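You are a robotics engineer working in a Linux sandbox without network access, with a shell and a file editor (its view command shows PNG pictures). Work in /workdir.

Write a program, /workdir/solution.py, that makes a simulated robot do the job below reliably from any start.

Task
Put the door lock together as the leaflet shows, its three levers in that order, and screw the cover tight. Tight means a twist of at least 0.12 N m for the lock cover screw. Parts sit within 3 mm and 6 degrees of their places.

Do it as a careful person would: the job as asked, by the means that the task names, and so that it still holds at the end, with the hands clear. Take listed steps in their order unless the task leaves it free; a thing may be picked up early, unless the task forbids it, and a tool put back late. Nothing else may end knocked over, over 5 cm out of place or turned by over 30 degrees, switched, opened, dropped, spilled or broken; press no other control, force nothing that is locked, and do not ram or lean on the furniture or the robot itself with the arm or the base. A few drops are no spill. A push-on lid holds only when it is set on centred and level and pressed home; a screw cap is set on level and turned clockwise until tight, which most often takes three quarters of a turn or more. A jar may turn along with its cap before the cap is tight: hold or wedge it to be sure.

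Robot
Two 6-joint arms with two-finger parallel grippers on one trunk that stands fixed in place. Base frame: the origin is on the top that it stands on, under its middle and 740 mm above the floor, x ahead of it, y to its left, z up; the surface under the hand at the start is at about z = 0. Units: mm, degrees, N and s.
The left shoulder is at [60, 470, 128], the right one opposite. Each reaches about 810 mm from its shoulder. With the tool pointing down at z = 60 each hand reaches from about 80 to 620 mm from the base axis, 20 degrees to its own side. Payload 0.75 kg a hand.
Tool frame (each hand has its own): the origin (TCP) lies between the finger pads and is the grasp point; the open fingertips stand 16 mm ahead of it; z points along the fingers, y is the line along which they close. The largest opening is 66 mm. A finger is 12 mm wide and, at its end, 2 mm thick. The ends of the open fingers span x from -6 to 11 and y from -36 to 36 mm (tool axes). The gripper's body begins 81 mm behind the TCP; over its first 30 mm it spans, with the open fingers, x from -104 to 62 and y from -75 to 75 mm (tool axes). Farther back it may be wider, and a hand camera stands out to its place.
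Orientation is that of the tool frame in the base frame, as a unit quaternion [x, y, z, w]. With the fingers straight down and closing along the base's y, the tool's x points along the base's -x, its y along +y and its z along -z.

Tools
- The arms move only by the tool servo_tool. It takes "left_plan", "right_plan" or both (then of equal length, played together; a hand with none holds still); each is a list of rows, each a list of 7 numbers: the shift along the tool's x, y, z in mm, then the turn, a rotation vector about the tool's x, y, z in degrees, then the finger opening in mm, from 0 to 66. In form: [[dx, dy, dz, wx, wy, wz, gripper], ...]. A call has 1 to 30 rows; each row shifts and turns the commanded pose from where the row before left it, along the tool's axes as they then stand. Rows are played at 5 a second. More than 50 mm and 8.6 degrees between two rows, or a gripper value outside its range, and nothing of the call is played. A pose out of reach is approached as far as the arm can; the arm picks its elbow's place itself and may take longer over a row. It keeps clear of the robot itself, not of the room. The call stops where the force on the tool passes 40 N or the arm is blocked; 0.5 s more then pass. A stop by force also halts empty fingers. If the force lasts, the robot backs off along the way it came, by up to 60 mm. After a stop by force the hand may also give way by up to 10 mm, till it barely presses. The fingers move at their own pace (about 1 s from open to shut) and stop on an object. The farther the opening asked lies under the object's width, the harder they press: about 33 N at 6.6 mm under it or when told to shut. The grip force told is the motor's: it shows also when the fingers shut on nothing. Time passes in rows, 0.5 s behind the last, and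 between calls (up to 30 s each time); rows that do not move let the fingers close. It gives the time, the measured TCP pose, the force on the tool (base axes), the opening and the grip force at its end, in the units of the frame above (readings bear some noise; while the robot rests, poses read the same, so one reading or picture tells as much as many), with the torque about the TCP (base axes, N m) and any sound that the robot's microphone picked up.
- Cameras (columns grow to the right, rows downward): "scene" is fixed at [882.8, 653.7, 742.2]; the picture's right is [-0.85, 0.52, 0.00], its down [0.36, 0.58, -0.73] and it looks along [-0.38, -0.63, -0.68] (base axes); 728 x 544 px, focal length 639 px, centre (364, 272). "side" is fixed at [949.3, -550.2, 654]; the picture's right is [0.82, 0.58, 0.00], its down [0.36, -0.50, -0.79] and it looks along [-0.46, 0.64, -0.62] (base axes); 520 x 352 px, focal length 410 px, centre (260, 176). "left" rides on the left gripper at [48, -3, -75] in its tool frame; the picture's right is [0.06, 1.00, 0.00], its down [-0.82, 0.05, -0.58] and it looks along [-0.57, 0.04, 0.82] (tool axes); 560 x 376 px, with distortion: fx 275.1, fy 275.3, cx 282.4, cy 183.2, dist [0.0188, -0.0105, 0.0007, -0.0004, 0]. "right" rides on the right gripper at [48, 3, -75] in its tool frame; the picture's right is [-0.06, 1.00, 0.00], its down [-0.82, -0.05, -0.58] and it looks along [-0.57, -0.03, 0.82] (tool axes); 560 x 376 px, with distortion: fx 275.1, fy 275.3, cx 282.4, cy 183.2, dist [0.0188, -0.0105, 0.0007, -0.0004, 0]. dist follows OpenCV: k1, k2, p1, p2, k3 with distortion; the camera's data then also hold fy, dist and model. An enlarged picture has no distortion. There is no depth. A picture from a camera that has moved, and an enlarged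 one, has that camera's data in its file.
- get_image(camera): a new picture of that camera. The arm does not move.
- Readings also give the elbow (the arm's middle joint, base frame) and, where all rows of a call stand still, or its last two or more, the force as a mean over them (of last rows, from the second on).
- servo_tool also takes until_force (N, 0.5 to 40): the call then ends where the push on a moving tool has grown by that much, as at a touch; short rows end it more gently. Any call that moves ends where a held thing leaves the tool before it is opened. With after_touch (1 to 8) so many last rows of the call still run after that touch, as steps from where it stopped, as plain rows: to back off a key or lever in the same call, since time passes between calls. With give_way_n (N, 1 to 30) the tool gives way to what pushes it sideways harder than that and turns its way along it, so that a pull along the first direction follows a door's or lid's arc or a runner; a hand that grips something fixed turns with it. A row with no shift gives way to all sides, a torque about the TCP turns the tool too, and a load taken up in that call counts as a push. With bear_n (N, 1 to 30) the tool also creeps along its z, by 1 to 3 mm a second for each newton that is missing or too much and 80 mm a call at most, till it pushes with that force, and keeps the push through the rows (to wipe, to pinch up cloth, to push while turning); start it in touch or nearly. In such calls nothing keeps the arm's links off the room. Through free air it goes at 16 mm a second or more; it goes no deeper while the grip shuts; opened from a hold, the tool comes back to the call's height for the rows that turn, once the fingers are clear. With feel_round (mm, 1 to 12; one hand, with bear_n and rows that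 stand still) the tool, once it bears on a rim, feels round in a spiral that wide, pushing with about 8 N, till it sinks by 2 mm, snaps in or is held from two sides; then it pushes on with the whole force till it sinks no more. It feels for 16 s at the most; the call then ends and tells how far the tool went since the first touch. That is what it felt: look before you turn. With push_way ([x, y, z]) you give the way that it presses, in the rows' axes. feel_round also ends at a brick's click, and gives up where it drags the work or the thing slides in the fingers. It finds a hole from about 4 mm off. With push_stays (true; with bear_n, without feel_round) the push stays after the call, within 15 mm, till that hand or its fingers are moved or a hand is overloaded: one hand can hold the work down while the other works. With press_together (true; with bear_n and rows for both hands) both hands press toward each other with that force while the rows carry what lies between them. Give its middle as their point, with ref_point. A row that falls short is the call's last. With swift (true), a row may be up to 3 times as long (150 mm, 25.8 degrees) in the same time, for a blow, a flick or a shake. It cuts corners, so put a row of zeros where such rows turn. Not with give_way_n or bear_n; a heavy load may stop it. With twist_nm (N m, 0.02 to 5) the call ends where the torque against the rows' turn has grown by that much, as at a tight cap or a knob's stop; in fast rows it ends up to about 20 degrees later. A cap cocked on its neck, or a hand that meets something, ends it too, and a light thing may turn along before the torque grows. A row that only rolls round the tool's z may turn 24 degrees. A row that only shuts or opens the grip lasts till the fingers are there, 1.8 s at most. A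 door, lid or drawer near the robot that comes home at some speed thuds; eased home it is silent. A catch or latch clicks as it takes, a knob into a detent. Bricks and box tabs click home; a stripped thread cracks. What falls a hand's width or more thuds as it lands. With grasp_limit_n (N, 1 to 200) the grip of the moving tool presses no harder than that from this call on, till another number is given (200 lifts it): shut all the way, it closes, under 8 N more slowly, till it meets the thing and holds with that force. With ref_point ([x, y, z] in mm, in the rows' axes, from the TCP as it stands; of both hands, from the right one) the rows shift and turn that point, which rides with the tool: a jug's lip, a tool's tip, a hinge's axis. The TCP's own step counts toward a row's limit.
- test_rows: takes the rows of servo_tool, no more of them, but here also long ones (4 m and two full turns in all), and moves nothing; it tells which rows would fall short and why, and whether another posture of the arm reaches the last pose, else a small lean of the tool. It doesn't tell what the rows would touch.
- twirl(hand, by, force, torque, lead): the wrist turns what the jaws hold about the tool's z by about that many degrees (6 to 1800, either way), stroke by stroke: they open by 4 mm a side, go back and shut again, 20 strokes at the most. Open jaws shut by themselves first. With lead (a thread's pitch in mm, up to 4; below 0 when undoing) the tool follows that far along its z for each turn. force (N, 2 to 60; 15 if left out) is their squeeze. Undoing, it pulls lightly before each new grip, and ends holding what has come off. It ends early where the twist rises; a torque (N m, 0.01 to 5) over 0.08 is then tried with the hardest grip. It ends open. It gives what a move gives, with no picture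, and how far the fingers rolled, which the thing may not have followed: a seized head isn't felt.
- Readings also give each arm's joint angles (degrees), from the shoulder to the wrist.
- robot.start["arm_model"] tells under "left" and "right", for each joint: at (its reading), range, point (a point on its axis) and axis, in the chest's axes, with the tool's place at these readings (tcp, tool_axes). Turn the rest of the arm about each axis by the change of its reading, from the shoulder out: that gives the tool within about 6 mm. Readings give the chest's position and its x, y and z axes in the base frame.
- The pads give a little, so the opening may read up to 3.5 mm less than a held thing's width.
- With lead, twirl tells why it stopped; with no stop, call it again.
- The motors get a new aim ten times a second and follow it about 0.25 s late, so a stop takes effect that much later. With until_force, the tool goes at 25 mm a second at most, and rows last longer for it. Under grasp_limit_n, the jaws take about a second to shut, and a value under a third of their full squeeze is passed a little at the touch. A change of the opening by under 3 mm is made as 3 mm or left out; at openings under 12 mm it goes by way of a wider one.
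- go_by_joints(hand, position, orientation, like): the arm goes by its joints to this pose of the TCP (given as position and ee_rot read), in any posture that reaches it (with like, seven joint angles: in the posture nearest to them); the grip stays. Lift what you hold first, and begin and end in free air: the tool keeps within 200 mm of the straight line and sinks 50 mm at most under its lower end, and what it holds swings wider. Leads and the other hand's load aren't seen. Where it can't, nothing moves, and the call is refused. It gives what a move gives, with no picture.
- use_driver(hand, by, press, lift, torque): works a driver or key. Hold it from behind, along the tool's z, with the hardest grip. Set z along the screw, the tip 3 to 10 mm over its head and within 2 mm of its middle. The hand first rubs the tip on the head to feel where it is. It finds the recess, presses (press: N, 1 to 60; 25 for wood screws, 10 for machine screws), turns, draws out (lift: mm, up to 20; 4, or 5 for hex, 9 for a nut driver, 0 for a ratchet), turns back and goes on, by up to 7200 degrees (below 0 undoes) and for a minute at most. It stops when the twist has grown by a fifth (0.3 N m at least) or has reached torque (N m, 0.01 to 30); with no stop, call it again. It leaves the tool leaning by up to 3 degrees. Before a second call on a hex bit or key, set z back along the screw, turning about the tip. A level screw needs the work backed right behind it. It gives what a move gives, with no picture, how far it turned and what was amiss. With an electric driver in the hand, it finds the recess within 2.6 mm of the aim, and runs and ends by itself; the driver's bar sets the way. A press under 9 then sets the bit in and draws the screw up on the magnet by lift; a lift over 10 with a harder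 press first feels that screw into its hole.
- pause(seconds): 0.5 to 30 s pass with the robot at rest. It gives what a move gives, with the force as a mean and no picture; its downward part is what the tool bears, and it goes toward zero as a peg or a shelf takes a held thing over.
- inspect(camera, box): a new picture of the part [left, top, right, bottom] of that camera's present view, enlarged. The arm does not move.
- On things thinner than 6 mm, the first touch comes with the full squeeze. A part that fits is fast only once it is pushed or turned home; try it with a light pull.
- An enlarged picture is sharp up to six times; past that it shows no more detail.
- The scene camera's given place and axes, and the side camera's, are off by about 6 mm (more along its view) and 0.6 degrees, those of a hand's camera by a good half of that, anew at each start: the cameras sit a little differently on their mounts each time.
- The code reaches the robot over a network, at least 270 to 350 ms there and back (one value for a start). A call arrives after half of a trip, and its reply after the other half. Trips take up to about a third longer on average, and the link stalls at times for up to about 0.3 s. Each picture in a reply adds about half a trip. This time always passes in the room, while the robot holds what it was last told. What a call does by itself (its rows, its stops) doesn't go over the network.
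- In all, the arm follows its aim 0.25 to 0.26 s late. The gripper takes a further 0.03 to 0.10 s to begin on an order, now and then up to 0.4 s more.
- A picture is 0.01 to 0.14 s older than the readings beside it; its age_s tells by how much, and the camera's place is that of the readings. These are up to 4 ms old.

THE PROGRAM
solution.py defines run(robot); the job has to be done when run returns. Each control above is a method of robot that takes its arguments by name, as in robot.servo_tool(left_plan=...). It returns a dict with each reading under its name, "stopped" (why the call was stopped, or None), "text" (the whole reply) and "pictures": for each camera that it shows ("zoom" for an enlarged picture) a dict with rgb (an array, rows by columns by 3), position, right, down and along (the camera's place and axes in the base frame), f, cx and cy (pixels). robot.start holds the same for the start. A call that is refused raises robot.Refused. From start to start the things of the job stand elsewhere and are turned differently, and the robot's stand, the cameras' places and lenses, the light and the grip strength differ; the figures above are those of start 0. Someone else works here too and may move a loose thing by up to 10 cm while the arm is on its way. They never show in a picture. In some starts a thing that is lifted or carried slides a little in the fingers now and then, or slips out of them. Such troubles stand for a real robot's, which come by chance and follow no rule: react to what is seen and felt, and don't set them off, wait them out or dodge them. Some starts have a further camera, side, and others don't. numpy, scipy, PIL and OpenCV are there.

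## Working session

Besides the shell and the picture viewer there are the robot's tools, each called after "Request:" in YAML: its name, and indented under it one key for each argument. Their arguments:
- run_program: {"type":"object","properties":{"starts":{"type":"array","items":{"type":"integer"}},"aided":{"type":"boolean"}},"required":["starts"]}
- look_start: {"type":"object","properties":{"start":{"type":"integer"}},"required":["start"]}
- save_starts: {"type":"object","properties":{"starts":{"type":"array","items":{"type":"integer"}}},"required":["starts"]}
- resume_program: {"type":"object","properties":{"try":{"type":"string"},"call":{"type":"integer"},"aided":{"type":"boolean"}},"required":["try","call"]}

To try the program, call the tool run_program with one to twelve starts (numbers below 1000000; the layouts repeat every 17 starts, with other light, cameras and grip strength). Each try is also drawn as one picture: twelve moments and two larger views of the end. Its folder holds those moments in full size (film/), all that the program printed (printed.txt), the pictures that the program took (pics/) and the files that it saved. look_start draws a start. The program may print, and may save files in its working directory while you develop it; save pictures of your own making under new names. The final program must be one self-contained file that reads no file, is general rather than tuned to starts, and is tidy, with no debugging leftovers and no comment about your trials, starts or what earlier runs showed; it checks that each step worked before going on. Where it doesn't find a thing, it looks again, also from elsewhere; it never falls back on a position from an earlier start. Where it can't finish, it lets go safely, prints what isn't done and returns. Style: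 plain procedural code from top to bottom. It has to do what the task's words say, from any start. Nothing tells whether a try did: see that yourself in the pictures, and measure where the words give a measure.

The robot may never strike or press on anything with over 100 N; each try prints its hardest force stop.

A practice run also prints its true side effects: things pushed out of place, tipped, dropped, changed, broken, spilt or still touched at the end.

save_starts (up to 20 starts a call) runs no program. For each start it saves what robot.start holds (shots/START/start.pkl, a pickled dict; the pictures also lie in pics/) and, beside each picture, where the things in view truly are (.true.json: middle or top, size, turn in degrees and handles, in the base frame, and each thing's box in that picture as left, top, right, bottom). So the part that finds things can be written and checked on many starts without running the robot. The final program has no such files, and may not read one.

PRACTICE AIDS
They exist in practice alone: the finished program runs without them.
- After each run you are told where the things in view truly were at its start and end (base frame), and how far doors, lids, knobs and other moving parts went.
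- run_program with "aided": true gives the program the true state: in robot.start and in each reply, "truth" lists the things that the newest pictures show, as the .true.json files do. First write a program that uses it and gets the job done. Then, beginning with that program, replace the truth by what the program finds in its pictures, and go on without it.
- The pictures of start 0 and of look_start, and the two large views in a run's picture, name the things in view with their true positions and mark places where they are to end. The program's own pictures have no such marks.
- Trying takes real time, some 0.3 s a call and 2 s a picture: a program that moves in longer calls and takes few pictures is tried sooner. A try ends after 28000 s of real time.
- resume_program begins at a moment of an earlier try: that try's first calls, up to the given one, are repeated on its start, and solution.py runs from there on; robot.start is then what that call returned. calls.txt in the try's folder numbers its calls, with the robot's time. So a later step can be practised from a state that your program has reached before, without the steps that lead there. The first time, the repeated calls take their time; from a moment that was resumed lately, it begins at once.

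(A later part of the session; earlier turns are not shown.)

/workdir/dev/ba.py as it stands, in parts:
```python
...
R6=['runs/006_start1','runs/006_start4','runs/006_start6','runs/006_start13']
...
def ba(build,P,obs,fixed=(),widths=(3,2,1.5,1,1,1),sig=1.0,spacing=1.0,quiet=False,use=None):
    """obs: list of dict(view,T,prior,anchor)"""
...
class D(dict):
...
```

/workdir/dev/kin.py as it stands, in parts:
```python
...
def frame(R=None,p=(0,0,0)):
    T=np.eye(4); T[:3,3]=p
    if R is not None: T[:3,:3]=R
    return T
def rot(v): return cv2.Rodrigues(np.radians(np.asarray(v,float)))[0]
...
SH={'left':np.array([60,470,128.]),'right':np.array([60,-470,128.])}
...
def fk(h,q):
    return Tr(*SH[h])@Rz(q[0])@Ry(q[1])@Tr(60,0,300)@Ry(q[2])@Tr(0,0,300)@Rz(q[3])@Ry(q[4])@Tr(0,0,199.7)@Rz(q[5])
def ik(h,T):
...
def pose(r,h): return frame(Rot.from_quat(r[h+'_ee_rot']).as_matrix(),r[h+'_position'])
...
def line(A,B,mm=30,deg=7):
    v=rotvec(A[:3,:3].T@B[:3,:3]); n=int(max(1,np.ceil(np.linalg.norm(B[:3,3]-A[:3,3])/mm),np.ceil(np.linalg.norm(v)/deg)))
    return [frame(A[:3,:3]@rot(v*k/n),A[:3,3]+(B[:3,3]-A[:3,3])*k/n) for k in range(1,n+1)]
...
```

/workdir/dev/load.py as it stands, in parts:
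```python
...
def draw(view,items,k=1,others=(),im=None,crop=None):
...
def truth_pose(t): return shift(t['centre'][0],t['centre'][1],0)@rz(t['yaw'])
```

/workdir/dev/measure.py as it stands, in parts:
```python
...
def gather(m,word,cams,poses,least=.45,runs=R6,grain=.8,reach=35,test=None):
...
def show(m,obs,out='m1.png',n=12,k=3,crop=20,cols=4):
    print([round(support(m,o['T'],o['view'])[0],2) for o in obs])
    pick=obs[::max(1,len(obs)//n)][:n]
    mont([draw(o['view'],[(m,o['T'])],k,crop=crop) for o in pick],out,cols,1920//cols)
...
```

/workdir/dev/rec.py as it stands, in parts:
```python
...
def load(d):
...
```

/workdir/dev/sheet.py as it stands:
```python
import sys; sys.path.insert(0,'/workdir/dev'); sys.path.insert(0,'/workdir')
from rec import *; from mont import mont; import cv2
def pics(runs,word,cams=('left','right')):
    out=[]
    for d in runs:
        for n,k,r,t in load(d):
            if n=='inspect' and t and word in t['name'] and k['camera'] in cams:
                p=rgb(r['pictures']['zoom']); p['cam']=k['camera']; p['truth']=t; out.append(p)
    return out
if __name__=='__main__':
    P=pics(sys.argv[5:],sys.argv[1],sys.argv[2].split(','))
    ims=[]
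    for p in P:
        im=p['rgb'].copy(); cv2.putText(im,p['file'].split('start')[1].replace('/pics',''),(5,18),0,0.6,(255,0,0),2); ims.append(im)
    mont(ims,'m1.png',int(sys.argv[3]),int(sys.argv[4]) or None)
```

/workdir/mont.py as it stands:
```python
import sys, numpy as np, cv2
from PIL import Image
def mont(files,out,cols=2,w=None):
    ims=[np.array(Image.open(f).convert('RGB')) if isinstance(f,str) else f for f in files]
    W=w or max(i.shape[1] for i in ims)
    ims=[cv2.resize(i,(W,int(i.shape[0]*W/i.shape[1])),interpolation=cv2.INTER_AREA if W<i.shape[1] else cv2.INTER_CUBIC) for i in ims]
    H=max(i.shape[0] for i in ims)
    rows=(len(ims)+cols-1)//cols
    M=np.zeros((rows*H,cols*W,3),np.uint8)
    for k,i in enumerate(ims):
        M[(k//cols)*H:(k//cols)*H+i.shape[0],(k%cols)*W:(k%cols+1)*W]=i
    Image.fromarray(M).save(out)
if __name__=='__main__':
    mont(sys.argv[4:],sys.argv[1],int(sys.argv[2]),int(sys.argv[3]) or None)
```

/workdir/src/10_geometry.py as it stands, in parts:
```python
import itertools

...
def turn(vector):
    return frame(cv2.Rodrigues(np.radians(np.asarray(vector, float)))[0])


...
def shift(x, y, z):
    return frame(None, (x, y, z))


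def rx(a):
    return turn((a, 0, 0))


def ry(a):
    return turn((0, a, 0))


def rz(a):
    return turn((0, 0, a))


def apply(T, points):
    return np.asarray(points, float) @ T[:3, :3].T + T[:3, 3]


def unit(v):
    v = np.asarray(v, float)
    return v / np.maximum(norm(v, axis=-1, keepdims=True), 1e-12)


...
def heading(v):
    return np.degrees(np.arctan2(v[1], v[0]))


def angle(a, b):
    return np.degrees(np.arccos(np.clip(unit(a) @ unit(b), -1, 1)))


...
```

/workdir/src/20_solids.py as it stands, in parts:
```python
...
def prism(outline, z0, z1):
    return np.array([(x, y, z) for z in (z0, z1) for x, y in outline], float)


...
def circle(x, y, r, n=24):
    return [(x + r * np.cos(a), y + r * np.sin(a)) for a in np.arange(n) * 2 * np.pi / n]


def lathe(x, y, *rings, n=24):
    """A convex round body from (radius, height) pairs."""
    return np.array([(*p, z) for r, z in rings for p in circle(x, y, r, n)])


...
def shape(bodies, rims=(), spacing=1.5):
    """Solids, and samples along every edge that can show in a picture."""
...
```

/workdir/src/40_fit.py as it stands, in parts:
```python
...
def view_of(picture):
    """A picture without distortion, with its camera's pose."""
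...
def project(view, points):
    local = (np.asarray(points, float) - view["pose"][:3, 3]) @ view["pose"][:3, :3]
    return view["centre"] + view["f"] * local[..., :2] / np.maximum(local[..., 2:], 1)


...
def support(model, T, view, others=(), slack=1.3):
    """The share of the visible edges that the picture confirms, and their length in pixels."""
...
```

View /workdir/m1.png

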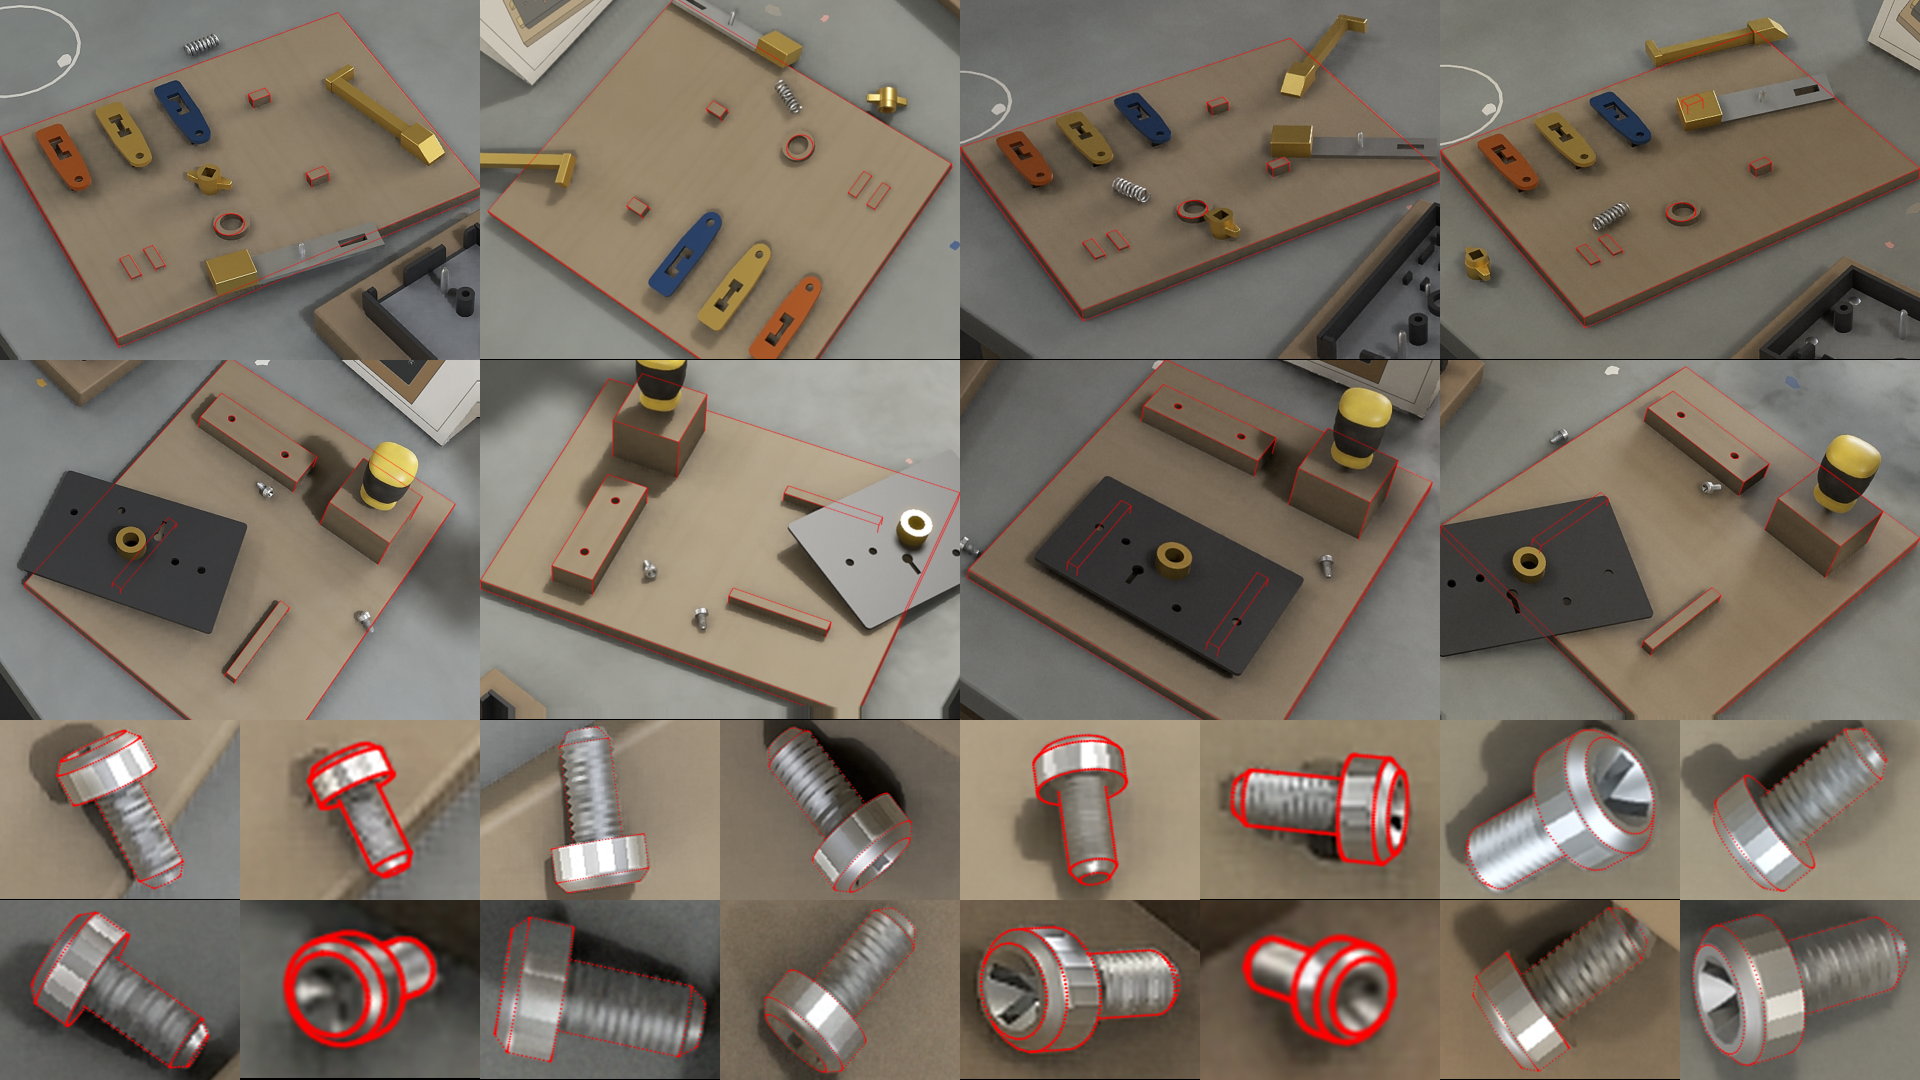

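```bash
cd /workdir
python - <<'E'
import sys; sys.path.insert(0,'/workdir/dev')
from ba import *
ims=[]
for s in (2,4,7,9):
    st=pickle.load(open(f'shots/{s}/start.pkl','rb'))
    ims.append(st['pictures']['scene']['rgb'])
for p in pics(R6,'driver',('scene','side')):
    v=view_of(p); t=p['truth']; c=project(v,t['centre']+np.array([0,0,20])); s=v['f']/norm(v['pose'][:3,3]-t['centre'])*50
    ims.append(cv2.getRectSubPix(p['rgb'],(int(1.5*s),int(2*s)),tuple(map(float,c))))
mont(ims[:4],'m2.png',4,480); mont(ims[4:],'m3.png',8,240)
Image.fromarray(np.vstack([np.array(Image.open(f)) for f in('m2.png','m3.png')])).save('m1.png')
E
```

```text
(no output)
```

View /workdir/m1.png

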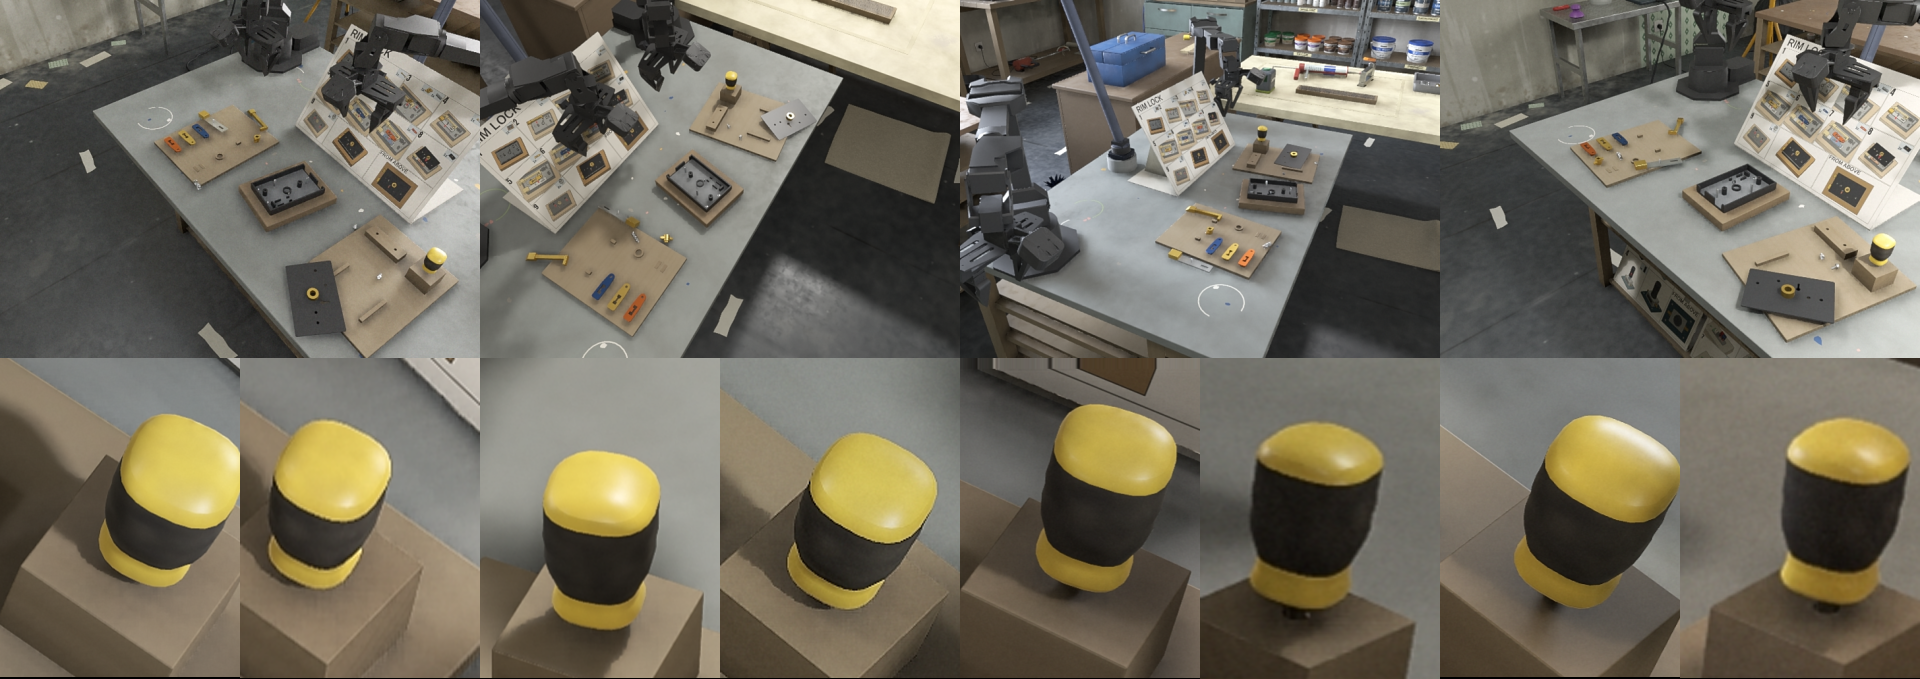

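```bash
cd /workdir && cat > dev/m_driver.py <<'E'
from measure import *
def oval(a,b,n=2.6):
    t=np.arange(28)*2*np.pi/28
    return list(zip(a*np.sign(np.cos(t))*np.abs(np.cos(t))**(2/n),b*np.sign(np.sin(t))*np.abs(np.sin(t))**(2/n)))
def driver(P):
    p=D(P)
    def body(*rings): return np.array([(x,y,z) for r,z in rings for x,y in oval(r,r*p.k,p.n)])
    return [body((p.r0,p.z0),(p.r1,p.z1),(p.r2,p.z2),(p.r3,p.z3),(p.r4,p.z4),(p.r5,95)),body((p.f0,p.y0),(p.f1,p.y1),(p.r0,p.z0))],[rim(oval(p.rb,p.rb*p.k,p.n),p.zb)]
def leaflet(P):
    p=D(P)
    return [np.array([(x,y,z) for x in(-210,210) for y,z in((p.a,0),(p.b,0),(p.c,265))],float)],[]
if __name__=='__main__':
    P=dict(k=.92,n=2.6,r0=12,z0=52,r1=16.5,z1=66,r2=18,z2=78,r3=17.8,z3=87,r4=15,z4=92.5,r5=8,f0=11,y0=43,f1=14,y1=46,rb=18.2,zb=86)
    def poses(t):
        return [shift(*t['centre'])@turn((7*np.cos(b),7*np.sin(b),0))@rz(t['yaw']+y)@shift(0,0,-47.5) for b in np.radians(np.arange(0,360,45)) for y in (0,90)]
    obs=gather(shape(*driver(P),spacing=.8),'driver',('scene','side','left'),poses,least=.2,reach=50)
    for k in range(3): P,m=ba(driver,P,obs,sig=1.5,spacing=.8,widths=(6,4,3,2,1.5,1))
    show(m,obs,'m2.png',12,cols=6)
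    for o in obs: print(o['p']['cam'],o['p']['truth']['yaw'],round(heading(o['T'][:3,0])),round(heading(o['T'][:3,2])),round(angle(o['T'][:3,2],UP),1),apply(o['T'],(0,0,47.5))-o['p']['truth']['centre'])
    ims=[]
    import json
    for s in (0,4,7,9):
        st=pickle.load(open(f'shots/{s}/start.pkl','rb')); t=[t for t in json.load(open(glob.glob(f'shots/{s}/pics/*scene*.true.json')[0]))['things'] if 'leaflet' in t['name']][0]; print(t)
        ims.append(draw(view_of(st['pictures']['scene']),[(shape(*leaflet(dict(a=-96,b=96,c=0))),truth_pose(t))]))
    mont(ims,'m3.png',4,480)
    Image.fromarray(np.vstack([np.array(Image.open(f)) for f in('m2.png','m3.png')])).save('m1.png')
E
time python dev/m_driver.py
```

```text
k=0.94 n=2.60 r0=12.95 z0=54.81? r1=16.58 z1=64.26? r2=17.29 z2=77.20? r3=17.16 z3=87.45? r4=16.65 z4=89.71? r5=8.49? f0=11.55? y0=43.74? f1=13.91 y1=46.13? rb=17.28 zb=84.97?
k=0.94 n=2.68 r0=13.15 z0=54.30? r1=16.59 z1=64.27? r2=17.13 z2=76.40? r3=17.16? z3=87.45? r4=17.20 z4=87.72? r5=9.66? f0=12.72? y0=43.37? f1=14.04 y1=44.93? rb=17.19 zb=86.35?
k=0.93 n=2.68 r0=13.30 z0=54.93? r1=16.59 z1=64.80? r2=17.15 z2=75.83? r3=17.16? z3=87.45? r4=17.28 z4=88.08? r5=11.50? f0=13.06? y0=43.83? f1=14.16 y1=45.19? rb=17.27 zb=88.06?
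[0.74, 0.81, 0.7, 0.74, 0.75, 0.8, 0.67, 0.74, 0.73, 0.74, 0.7, 0.73, 0.74, 0.81, 0.69, 0.48]
scene -71.0 23 11 2.2 [-17.51   3.45  -4.84]
side -71.0 24 55 2.1 [  2.08 -12.86  -7.36]
left -71.0 27 106 10.7 [ 1.5  -4.96 -6.42]
left -71.0 26 118 2.3 [-1.85  2.56 -4.4 ]
scene -79.0 17 -62 1.4 [ -4.16   8.58 -19.86]
side -79.0 16 22 1.8 [-7.06  2.19 -6.67]
left -79.0 15 156 4.1 [ 7.61 -2.87 -4.87]
left -79.0 12 -171 5.3 [12.44 -0.07  0.34]
scene -83.0 12 12 2.5 [-12.25   1.08  -0.68]
side -83.0 -82 -50 3.1 [-0.13 -4.05  1.91]
left -83.0 12 93 15.2 [  1.58 -19.09  -1.72]
left -83.0 12 125 4.2 [ 2.85 -3.19  2.29]
scene -92.0 3 23 2.3 [-7.19  5.37  0.36]
side -92.0 4 -60 3.5 [ 1.58 23.81 -7.03]
left -92.0 0 88 9.4 [-4.78  1.91  4.64]
left -92.0 0 -6 7.6 [-16.69   0.26   1.05]
{'name': 'lock leaflet', 'centre': [179.0, 97.0, 133.0], 'size': [420.0, 193.0, 265.0], 'yaw': 91.0, 'tilt': 0, 'foot_top_z': [0.0, 265.0], 'box': [422, 78, 718, 361]}
{'name': 'lock leaflet', 'centre': [171.0, -81.0, 133.0], 'size': [420.0, 193.0, 265.0], 'yaw': 87.0, 'tilt': 0, 'foot_top_z': [0.0, 265.0], 'box': [0, 49, 271, 355]}
{'name': 'lock leaflet', 'centre': [181.0, 124.0, 133.0], 'size': [420.0, 193.0, 265.0], 'yaw': 86.0, 'tilt': 0, 'foot_top_z': [0.0, 265.0], 'box': [254, 108, 417, 299]}
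{'name': 'lock leaflet', 'centre': [192.0, 66.0, 133.0], 'size': [420.0, 193.0, 265.0], 'yaw': 84.0, 'tilt': 0, 'foot_top_z': [0.0, 265.0], 'box': [446, 52, 728, 351]}
real	0m5.512s
user	0m7.091s
sys	0m0.320s
```

View /workdir/m1.png

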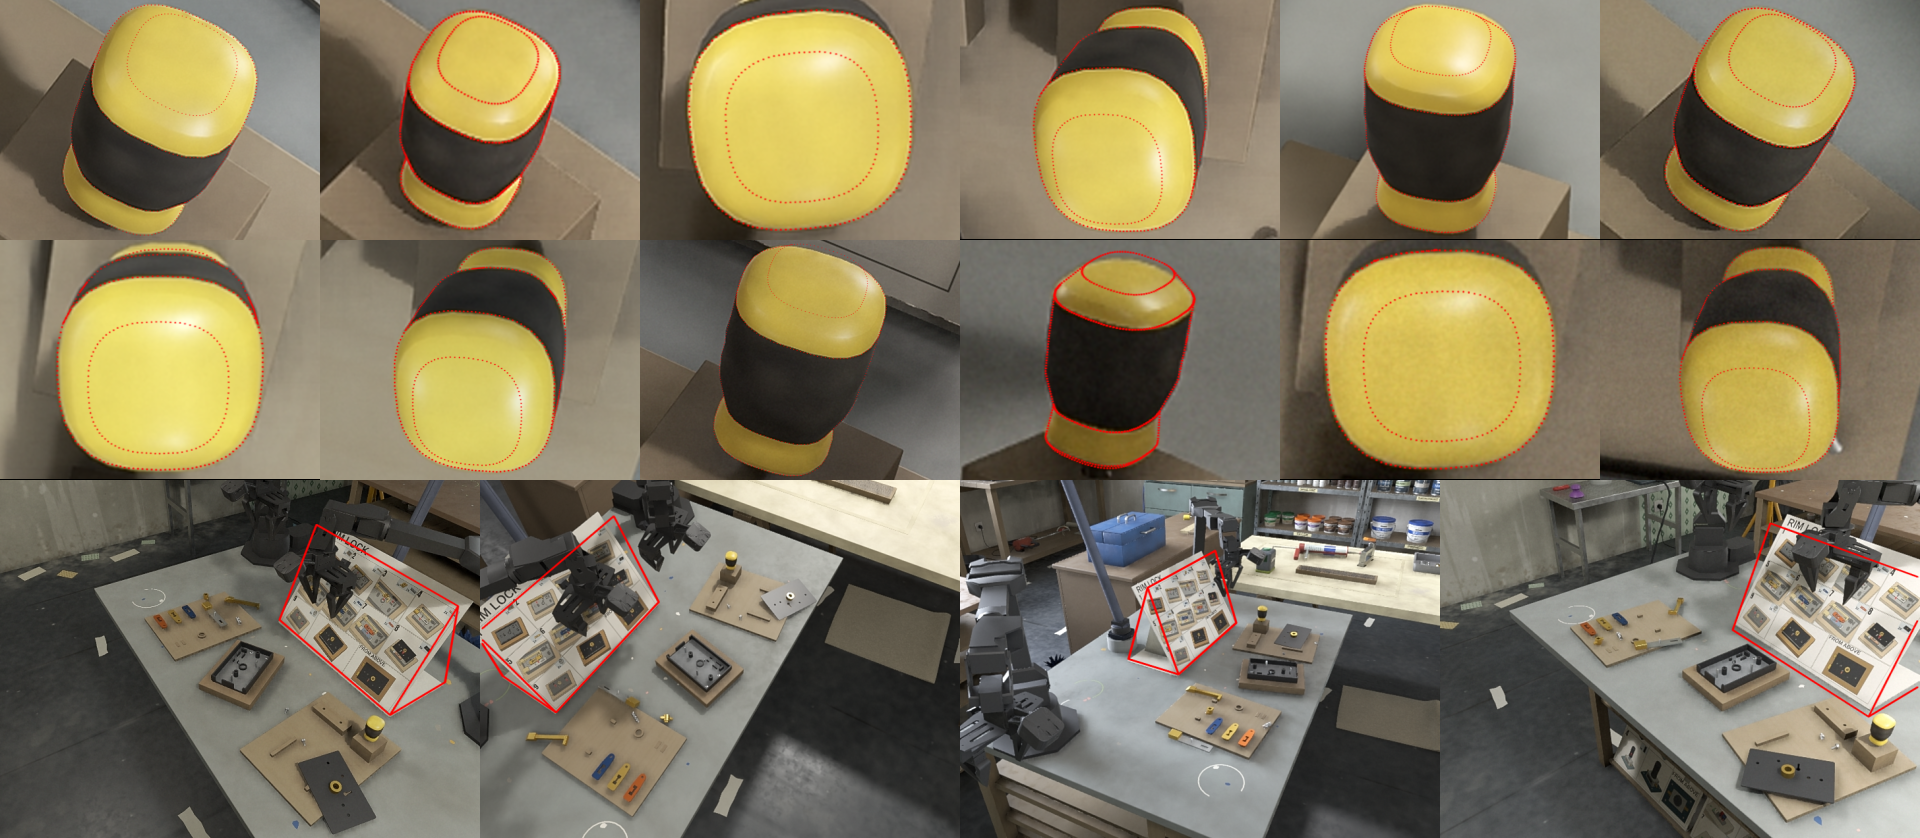

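```bash
cd /workdir
cat > dev/layout.py <<'E'
from load import *
import json
def things(s):
    T={}
    for f in glob.glob(f'/workdir/shots/{s}/pics/*.true.json'):
        for t in json.load(open(f))['things']: T[(t['name'],tuple(t['centre']))]=t
    return list(T.values())
def poly(t,grow=0):
    a,b=t['size'][0]/2+grow,t['size'][1]/2+grow
    return apply(truth_pose(t),[(a,b,0),(-a,b,0),(-a,-b,0),(a,-b,0)])[:,:2]
def hit(p,q): return cv2.intersectConvexConvex(p.astype(np.float32),q.astype(np.float32))[0]>0
if __name__=='__main__':
  ims=[]
  for s in range(17):
    im=np.full((330,480,3),255,np.uint8); f=lambda p:np.int32(np.c_[240-np.array(p)[:,1]*.5,(720-np.array(p)[:,0])*.5])
    T=things(s); obst=[]
    for t in T:
        if t['centre'][2]<-5 or abs(t['centre'][1])>600 or t['centre'][0]>700: continue
        col=(0,0,255) if 'case' in t['name'] else (120,120,120) if 'board' in t['name'] or 'leaf' in t['name'] else (200,120,0)
        cv2.polylines(im,[f(poly(t))],True,col,1)
        if 'case' in t['name']: case=t; cv2.line(im,*f(apply(truth_pose(t),[(0,0,0),(95,0,0)])),col,1)
        elif 'screw' not in t['name'] or t['centre'][2]<6: obst.append(poly(t,4))
    out=[]
    for sh,col in(((60,-470),(255,0,0)),((60,470),(0,160,0))):
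        cv2.circle(im,f([sh])[0],int(555*.5),col,1)
        row=[]
        for yaw in (0,25,50,70,90,130):
            c=sorted(((np.hypot(x-sh[0],y-sh[1]),x,y) for x in range(330,560,5) for y in range(-150,200,5)))
            for d,x,y in c:
                P=poly(dict(case,centre=[x,y,0],yaw=yaw))
                if -140<y<190 and not any(hit(P,q) for q in obst): break
            row.append(int(d))
            if yaw==50: cv2.polylines(im,[f(P)],True,col,1)
        out.append(row)
    print(s,case['yaw'],out); cv2.putText(im,str(s),(5,20),0,.7,(0,0,0),2); ims.append(im)
  mont(ims,'/workdir/m1.png',5,384)
E
python dev/layout.py
```

```text
0 -151.0 [[536, 576, 588, 575, 542, 588], [496, 535, 532, 520, 493, 529]]
1 94.0 [[528, 556, 564, 563, 532, 568], [556, 572, 592, 591, 564, 596]]
2 -11.0 [[526, 566, 575, 560, 535, 578], [470, 506, 510, 493, 472, 513]]
3 -29.0 [[520, 553, 561, 544, 525, 560], [485, 522, 533, 520, 490, 530]]
4 -13.0 [[497, 530, 542, 526, 502, 542], [508, 540, 553, 533, 513, 553]]
5 -172.0 [[561, 585, 602, 587, 570, 581], [410, 445, 449, 427, 403, 449]]
6 -168.0 [[564, 594, 587, 583, 569, 558], [499, 534, 546, 532, 505, 546]]
7 -164.0 [[541, 581, 586, 567, 548, 585], [516, 545, 558, 542, 521, 561]]
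8 -3.0 [[582, 605, 620, 614, 583, 614], [450, 481, 495, 484, 456, 491]]
9 174.0 [[496, 524, 533, 517, 500, 536], [524, 550, 543, 515, 517, 546]]
10 -40.0 [[541, 561, 577, 576, 546, 589], [495, 519, 531, 524, 497, 534]]
11 -79.0 [[533, 538, 542, 532, 510, 558], [495, 531, 542, 529, 502, 542]]
12 3.0 [[459, 524, 484, 474, 462, 473], [497, 536, 545, 536, 502, 545]]
13 -80.0 [[449, 481, 485, 467, 453, 481], [472, 508, 504, 487, 461, 500]]
14 175.0 [[596, 597, 613, 609, 604, 626], [421, 449, 463, 445, 417, 459]]
15 -15.0 [[529, 550, 562, 546, 526, 565], [498, 527, 538, 525, 500, 541]]
16 12.0 [[525, 517, 542, 537, 510, 549], [485, 514, 529, 509, 490, 533]]
```

View /workdir/m1.png

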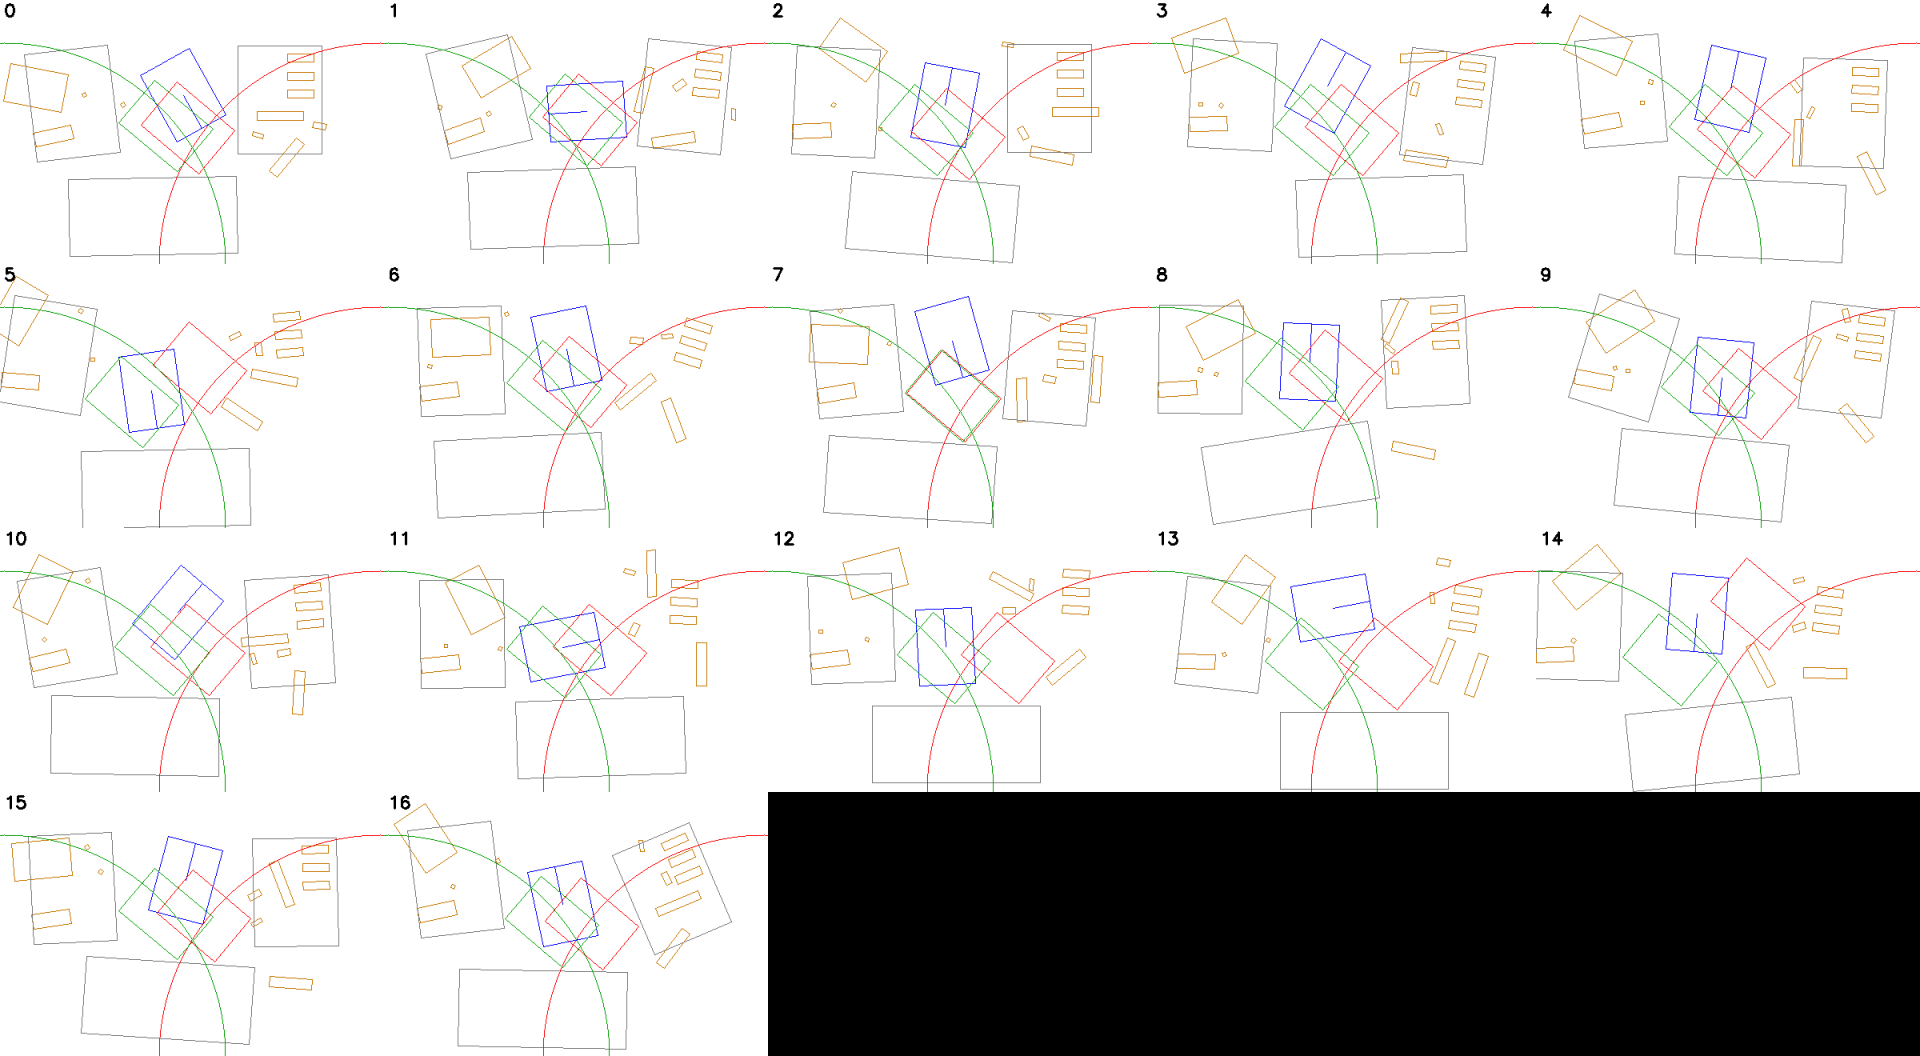

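```bash
cd /workdir && cat > /tmp/a.py <<'E'
import sys; sys.path.insert(0,'/workdir/dev')
from kin import *
import rec,pickle
np.set_printoptions(precision=2,suppress=True,linewidth=170)
for s in range(0,17,3):
    st=pickle.load(open(f'shots/{s}/start.pkl','rb')); print(st['chest position'],st['chest axes'][0],st['left_position'],list(st['pictures']))
for d in ['runs/006_start1','runs/006_start4','runs/006_start6','runs/006_start13']:
  L=rec.load(d)
  for h in SH:
    cmd=pose(L[0][2],h); R=[]; last=ik(h,cmd)
    for n,k,r,t in L:
        if n=='servo_tool' and h+'_plan' in k:
            for x in k[h+'_plan']: cmd=cmd@frame(rot(x[3:6]),x[:3])
            c=ik(h,cmd); q=ik(h,pose(r,h))
            if c is not None and q is not None and np.abs(c-last).max()>1 and not r['stopped']: R.append((c,q,np.sign(c-last)*(np.abs(c-last)>2)))
            last=c
    c,q,s=(np.array(x) for x in zip(*R)); e=c-q
    up=np.sin(np.radians(q[:,1]+11.3)); fo=np.sin(np.radians(q[:,1]+q[:,2])); to=np.array([fk(h,x)[:2,2]@[np.cos(np.radians(x[0])),np.sin(np.radians(x[0]))] for x in q])
    o=[]
    for j in range(6):
        A=np.c_[s[:,j],np.ones(len(s))]
        if j==1: A=np.c_[A,up,fo,to]
        if j in(2,4): A=np.c_[A,fo,to]
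        g=s[:,j]!=0; x=np.linalg.lstsq(A[g],e[g,j],rcond=None)[0]; o.append('%s~%.2f'%(x,(e[g,j]-A[g]@x).std()))
    print(d[-2:],h,len(R),*o)
E
python /tmp/a.py
```

```text
[-0.1, 0.1, 127.9] [1.0, -0.0002, 0.0] [335.9, 106.5, 218.9] ['scene', 'right', 'left', 'side']
[-0.2, -0.1, 128.0] [1.0, -0.0002, 0.0] [332.2, 118.6, 219.5] ['scene', 'right', 'left', 'side']
[-0.0, -0.0, 128.0] [1.0, -0.0002, 0.0] [320.9, 147.6, 241.5] ['scene', 'right', 'left', 'side']
[-0.1, 0.1, 128.0] [1.0, -0.0002, 0.0] [327.4, 130.8, 219.4] ['scene', 'right', 'left', 'side']
[-0.1, -0.1, 128.1] [1.0, -0.0002, 0.0] [316.2, 157.7, 272.3] ['scene', 'right', 'left', 'side']
[0.2, 0.1, 128.0] [1.0, -0.0002, 0.0] [329.9, 127.0, 252.0] ['scene', 'right', 'left', 'side']
t1 left 20 [ 0.08 -0.33]~0.32 [  0.55  10.48   0.12 -10.29  -1.29]~0.38 [  0.16 -10.39   9.27   2.71]~0.82 [0. 0.]~nan [ 0.07  6.79 -6.35 -1.21]~0.50 [ 0.17 -0.51]~0.52
t1 right 25 [0.03 0.2 ]~0.35 [ 0.66  0.72 -1.55 -0.09 -1.05]~0.23 [ 0.25 -1.93  1.71  2.12]~0.49 [0. 0.]~nan [ 0.17  2.02 -2.34  0.  ]~0.20 [ 0.33 -0.01]~0.37
t4 left 21 [ 0.01 -0.22]~0.27 [ 0.72 -1.25 -0.87  1.46  0.08]~0.21 [ 0.25 -4.66  3.77  2.56]~0.28 [0. 0.]~nan [ 0.    3.78 -3.42 -1.44]~0.26 [ 0.19 -0.54]~0.44
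t4 right 25 [0.04 0.29]~0.25 [ 0.66 -0.26 -1.45  0.78 -0.14]~0.16 [ 0.05  1.56 -2.19  2.28]~0.40 [0. 0.]~nan [-0.14 -0.41  0.71 -1.49]~0.24 [0.2  0.27]~0.40
t6 left 19 [-0.03 -0.29]~0.28 [ 0.6  -4.69 -1.45  5.21 -0.26]~0.22 [ 0.31 -7.11  6.81  1.7 ]~0.52 [0. 0.]~nan [-0.01  9.9  -9.72 -1.69]~0.18 [ 0.35 -0.54]~0.53
t6 right 25 [ 0.14 -0.23]~0.25 [ 0.84  0.19 -1.49  0.06 -0.86]~0.26 [ 0.62 -0.24 -0.57  0.05]~0.39 [0. 0.]~nan [ 0.16 -0.39  0.66 -0.53]~0.27 [ 0.31 -0.51]~0.31
13 left 19 [-0.09 -0.29]~0.32 [ 0.53  3.86 -1.02 -3.63 -0.7 ]~0.26 [ 0.09 -9.54  8.96  2.78]~0.51 [0. 0.]~nan [ 0.06  8.34 -8.23 -1.21]~0.24 [ 0.27 -0.36]~0.42
13 right 25 [ 0.16 -0.29]~0.25 [ 0.71 -0.15 -1.52  0.47 -1.22]~0.20 [ 0.46 -0.51 -0.06 -0.18]~0.25 [0. 0.]~nan [ 0.14  0.42 -0.44 -0.29]~0.16 [ 0.54 -0.64]~0.41
numpy/_core/_methods.py:222: RuntimeWarning: Degrees of freedom <= 0 for slice
  ret = _var(a, axis=axis, dtype=dtype, out=out, ddof=ddof,
numpy/_core/_methods.py:180: RuntimeWarning: invalid value encountered in divide
  arrmean = um.true_divide(arrmean, div, out=arrmean,
numpy/_core/_methods.py:214: RuntimeWarning: invalid value encountered in scalar divide
  ret = ret.dtype.type(ret / rcount)
```

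```bash
cd /workdir && cat > src/30_models.py <<'E'
# ---------------------------------------------------------------- the things of the job

FLOOR, WALL = 28.0, 43.6
SCREW_HOLES = [(-32, 2), (54, -12)]
PINS = [(-52, 2), (20, -26)]


def mirrored(half):
    return half + [(x, -y) for x, y in half[::-1]]


def oblong(x0, x1, y0, y1):
    return [(x0, y0), (x1, y0), (x1, y1), (x0, y1)]


def case_shape():
    bodies = [box(-95, 95, -70, 70, 3.9, 23.5), box(-73, 73, -47, 47, 23.5, FLOOR), rod(2, 2, 10.5, FLOOR, 32.6),
              lathe(5.5, 15.5, (1.55, FLOOR), (1.55, 36.3), (0.95, 37.8)), box(52.1, 56.1, 20, 34, FLOOR, 40.3)]
    bodies += [box(*plan, FLOOR, WALL) for plan in ((-73, 73, -47, -44), (-73, 73, 44, 47), (70, 73, -47, 47),
                                                    (-73, -70, 35.9, 47), (-73, -70, -14.2, 18.2), (-73, -70, -47, -37.9))]
    bodies += [box(8, 15.2, y, y + 3, FLOOR, 32.5) for y in (19.5, 31.5)]
    bodies += [box(30, 46, y, y + 2, FLOOR, 33.5) for y in (19.3, 32.9)]
    bodies += [rod(x, y, 5.7, FLOOR, 43.8) for x, y in SCREW_HOLES]
    bodies += [lathe(x, y, (2.45, FLOOR), (2.45, 47.6), (1.3, 50)) for x, y in PINS]
    return shape(bodies, [rim(circle(x, y, 2.1), 43.8) for x, y in SCREW_HOLES] + [rim(circle(2, 2, 7.3), 32.6)])


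def latch_shape():
    head = np.array([(x, y, z) for y in (-8, 8) for x, z in ((-54, 0), (-26, 0), (-26, 12.2), (-42.8, 12.2), (-54, 2.1))])
    return shape([head, box(-27, 49, -4.05, 4.05, 0, 9.3), box(48, 54, -18, 5, 0, 9)], spacing=1)


def bolt_shape():
    return shape([box(-58, -30.5, -10.9, 10.9, 0, 12.5), box(-31.5, 58, -11.05, 11.05, 0, 3),
                  lathe(4.1, 0, (1.8, 1), (1.8, 12.8), (0.95, 15))], [rim(oblong(30, 49, -2.9, 2.9), 3)], spacing=1)


def lever_shape(gate):
    nose = [(25 + 8.1 * np.cos(a), 8.1 * np.sin(a)) for a in np.radians([90, 60, 30, 1])]
    outline = mirrored([(-33, 6.4), (-31.9, 9), (-29.3, 10.1), (5.1, 10.1)] + nose)
    sides = [[(-20.15, 4.35 * s), (-13.85, 4.35 * s), (-13.85, gate + 2 * s), (-4.15, gate + 2 * s), (-4.15, 4.35 * s),
              (2.15, 4.35 * s)][::s] for s in (1, -1)]
    marks = [rim(mark, z, facing) for mark in (sides[0] + sides[1], circle(25, 0, 2.85)) for z, facing in ((3, 1), (0, -1))]
    return shape([prism(outline, 0, 3)], marks, spacing=1)


def follower_shape():
    arms = mirrored([(16, 1.5), (15.2, 2.1), (6, 4.2), (-6, 4.2), (-15.2, 2.1), (-16, 1.5)])
    square = oblong(-3.85, 3.85, -3.85, 3.85)
    return shape([rod(0, 0, 8.05, 5.1, 15.2), rod(0, 0, 7.05, 0, 6), prism(arms, 5.4, 10.25)],
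                 [rim(square, 15.2), rim(square, 0, -1)], spacing=0.7)


def spring_shape(length=26.6, turns=7.0, radius=4.3, wire=0.7):
    """A cylinder as an obstacle, and the outline of the coiled wire as edges."""
    model = shape([apply(ry(90), rod(0, 0, 5, -14, 14))])
    part = np.linspace(-0.5, 0.5, int(turns * 24))
    phase = 2 * np.pi * turns * part
    out = np.column_stack([0 * phase, np.cos(phase), np.sin(phase)])
    line = out * radius + np.outer(part, (length, 0, 0))
    along = unit(np.gradient(line, axis=0))
    around = [np.concatenate([np.cos(a) * out + np.sin(a) * np.cross(along, out) for a in np.radians(np.arange(12) * 30 + k)])
              for k in (0, -15, 15)]
    count = len(around[0])
    return dict(model, points=np.tile(line, (12, 1)) + wire * around[0], along=np.tile(along, (12, 1)), a=around[1],
                b=around[2], smooth=np.ones(count, bool), weight=np.full(count, 1.1), balls=[])


def cover_shape():
    outline = [(x * a, y * b) for x, y in ((73, 44.1), (72.1, 46.2), (70.1, 47.1)) for a in (1, -1) for b in (1, -1)]
    holes = [rim(circle(x, y, 2.83), 2.4) for x, y in SCREW_HOLES + PINS]
    return shape([prism(outline, 0, 2.4), rod(2, 2, 11.1, 1, 14)], holes + [rim(circle(2, 2, 5.95), 14)])


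def screw_shape():
    return shape([lathe(0, 0, (4.5, 9.9), (4.5, 13), (3.5, 14)), lathe(0, 0, (1.5, 0), (2.4, 1.15), (2.4, 10.4))],
                 spacing=0.5)


def oval(r):
    around = np.array(circle(0, 0, 1, 28))
    return np.sign(around) * np.abs(around) ** 0.75 * (r, 0.935 * r)


def driver_shape():
    grip = [(13.3, 54.7), (16.6, 64.6), (17.2, 76), (17.2, 88), (15.7, 91), (12, 93.3), (6, 94.6), (1, 95)]
    bodies = [np.array([(x, y, z) for r, z in rings for x, y in oval(r)])
              for rings in (grip, [(12.8, 43.7), (14.1, 45.2), (13.3, 54.7)])]
    return shape(bodies + [lathe(0, 0, (0.6, 0), (3, 5), (3, 45))], [rim(oval(17.3), 87.5)], spacing=1)


def parts_board_shape():
    bodies = [box(-105, 105, -135, 135, 0, 9), rod(55, -30, 12, 1, 13.5)]
    bodies += [box(x - 4, x + 4, 33.3, 46.7, 1, 17) for x in (-45, 45)]
    bodies += [box(45, 65, y, y + 7, 1, 11) for y in (-107, -90)]
    return shape(bodies, [rim(circle(55, -30, 7.5), 13.5)], spacing=2)


def tool_board_shape():
    bodies = [box(-105, 105, -135, 135, 0, 9), box(-85, 5, 60, 90, 1, 25), box(35, 85, 50, 100, 1, 45)]
    bodies += [box(x - 4, x + 4, -95, -25, 1, 17) for x in (-50, 50)]
    return shape(bodies, [rim(circle(x, 75, 2.8), 25) for x in (-65, -15)], spacing=2)


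def leaflet_shape():
    return shape([np.array([(x, y, z) for x in (-210, 210) for y, z in ((-96, 0), (96, 0), (38, 265))], float)], spacing=4)


@functools.cache
def fingers(width):
    """Both fingers in the frame between their tips."""
    w = width / 2
    finger = np.array([(x, w + y, 0) for x in (-5, 5) for y in (0, 1.62)]
                      + [(x, w + y, -46) for x in (-21.5, 14) for y in (4.62, 22.6)])
    model = shape([finger, finger * (1, -1, 1)], spacing=0.6)
    low = model["points"][:, 2] > -41
    model.update({key: model[key][low] for key in ("points", "along", "a", "b", "smooth", "weight")})
    return model


@functools.cache
def gripper(width):
    """The fingers, their roots and the body behind them."""
    w = width / 2
    root = np.array([(x, w + y, -46) for x in (-21.5, 14) for y in (4.62, 22.6)]
                    + [(x, w + y, -97) for x in (-42, 26) for y in (4, 42)])
    return shape(fingers(width)["bodies"] + [root, root * (1, -1, 1), box(-108, 59, -75, 75, -160, -97)], spacing=2.5)


LEVERS = ["brass lever", "blued lever", "copper lever"]
SCREWS = ["first screw", "second screw"]
MODELS = {"case": case_shape(), "latch": latch_shape(), "follower": follower_shape(), "spring": spring_shape(),
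          "dead bolt": bolt_shape(), "cover": cover_shape(), "driver": driver_shape(), "leaflet": leaflet_shape(),
          "parts board": parts_board_shape(), "tool board": tool_board_shape(),
          **dict(zip(LEVERS, map(lever_shape, (0, 2.2, -2.2)))), **dict.fromkeys(SCREWS, screw_shape())}
E
sed -i 's/^import itertools/import functools\nimport itertools/' src/10_geometry.py
cat > dev/m_spring.py <<'E'
from measure import *
import itertools
P=pics(R6,'spring',('right',))
for turns,length in ((7,26.6),(7.5,26.6),(8,26.6),(6.5,26.6)):
  for hand in (1,-1):
    m=spring_shape(length,turns)
    if hand<0:
        for k in('points','along','a','b'): m[k]=m[k]*(1,1,-1)
    obs=gather(m,'spring',('right',),lambda t:[shift(*t['centre'])@rz(t['yaw']+y)@rx(r)@shift(0,0,0) for y in(-6,0,6) for r in range(0,360,45)],least=0,grain=.35,reach=25)
    print(turns,hand,[round(support(m,o['T'],o['view'])[0],2) for o in obs])
    if (turns,hand)==(7,1): show(m,obs,'m1.png',8)
E
time python dev/m_spring.py
```

```text
7 1 [0.46, 0.53, 0.45, 0.59, 0.5, 0.51, 0.44, 0.4]
[0.46, 0.53, 0.45, 0.59, 0.5, 0.51, 0.44, 0.4]
7 -1 [0.43, 0.44, 0.46, 0.47, 0.48, 0.52, 0.45, 0.37]
7.5 1 [0.47, 0.6, 0.52, 0.56, 0.58, 0.65, 0.5, 0.48]
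7.5 -1 [0.42, 0.44, 0.42, 0.4, 0.51, 0.54, 0.48, 0.45]
8 1 [0.56, 0.59, 0.46, 0.52, 0.56, 0.61, 0.46, 0.54]
8 -1 [0.46, 0.47, 0.4, 0.42, 0.52, 0.52, 0.41, 0.43]
6.5 1 [0.45, 0.48, 0.43, 0.4, 0.47, 0.47, 0.42, 0.42]
6.5 -1 [0.42, 0.43, 0.39, 0.45, 0.44, 0.43, 0.43, 0.37]
real	0m9.863s
user	0m10.064s
sys	0m0.297s
```

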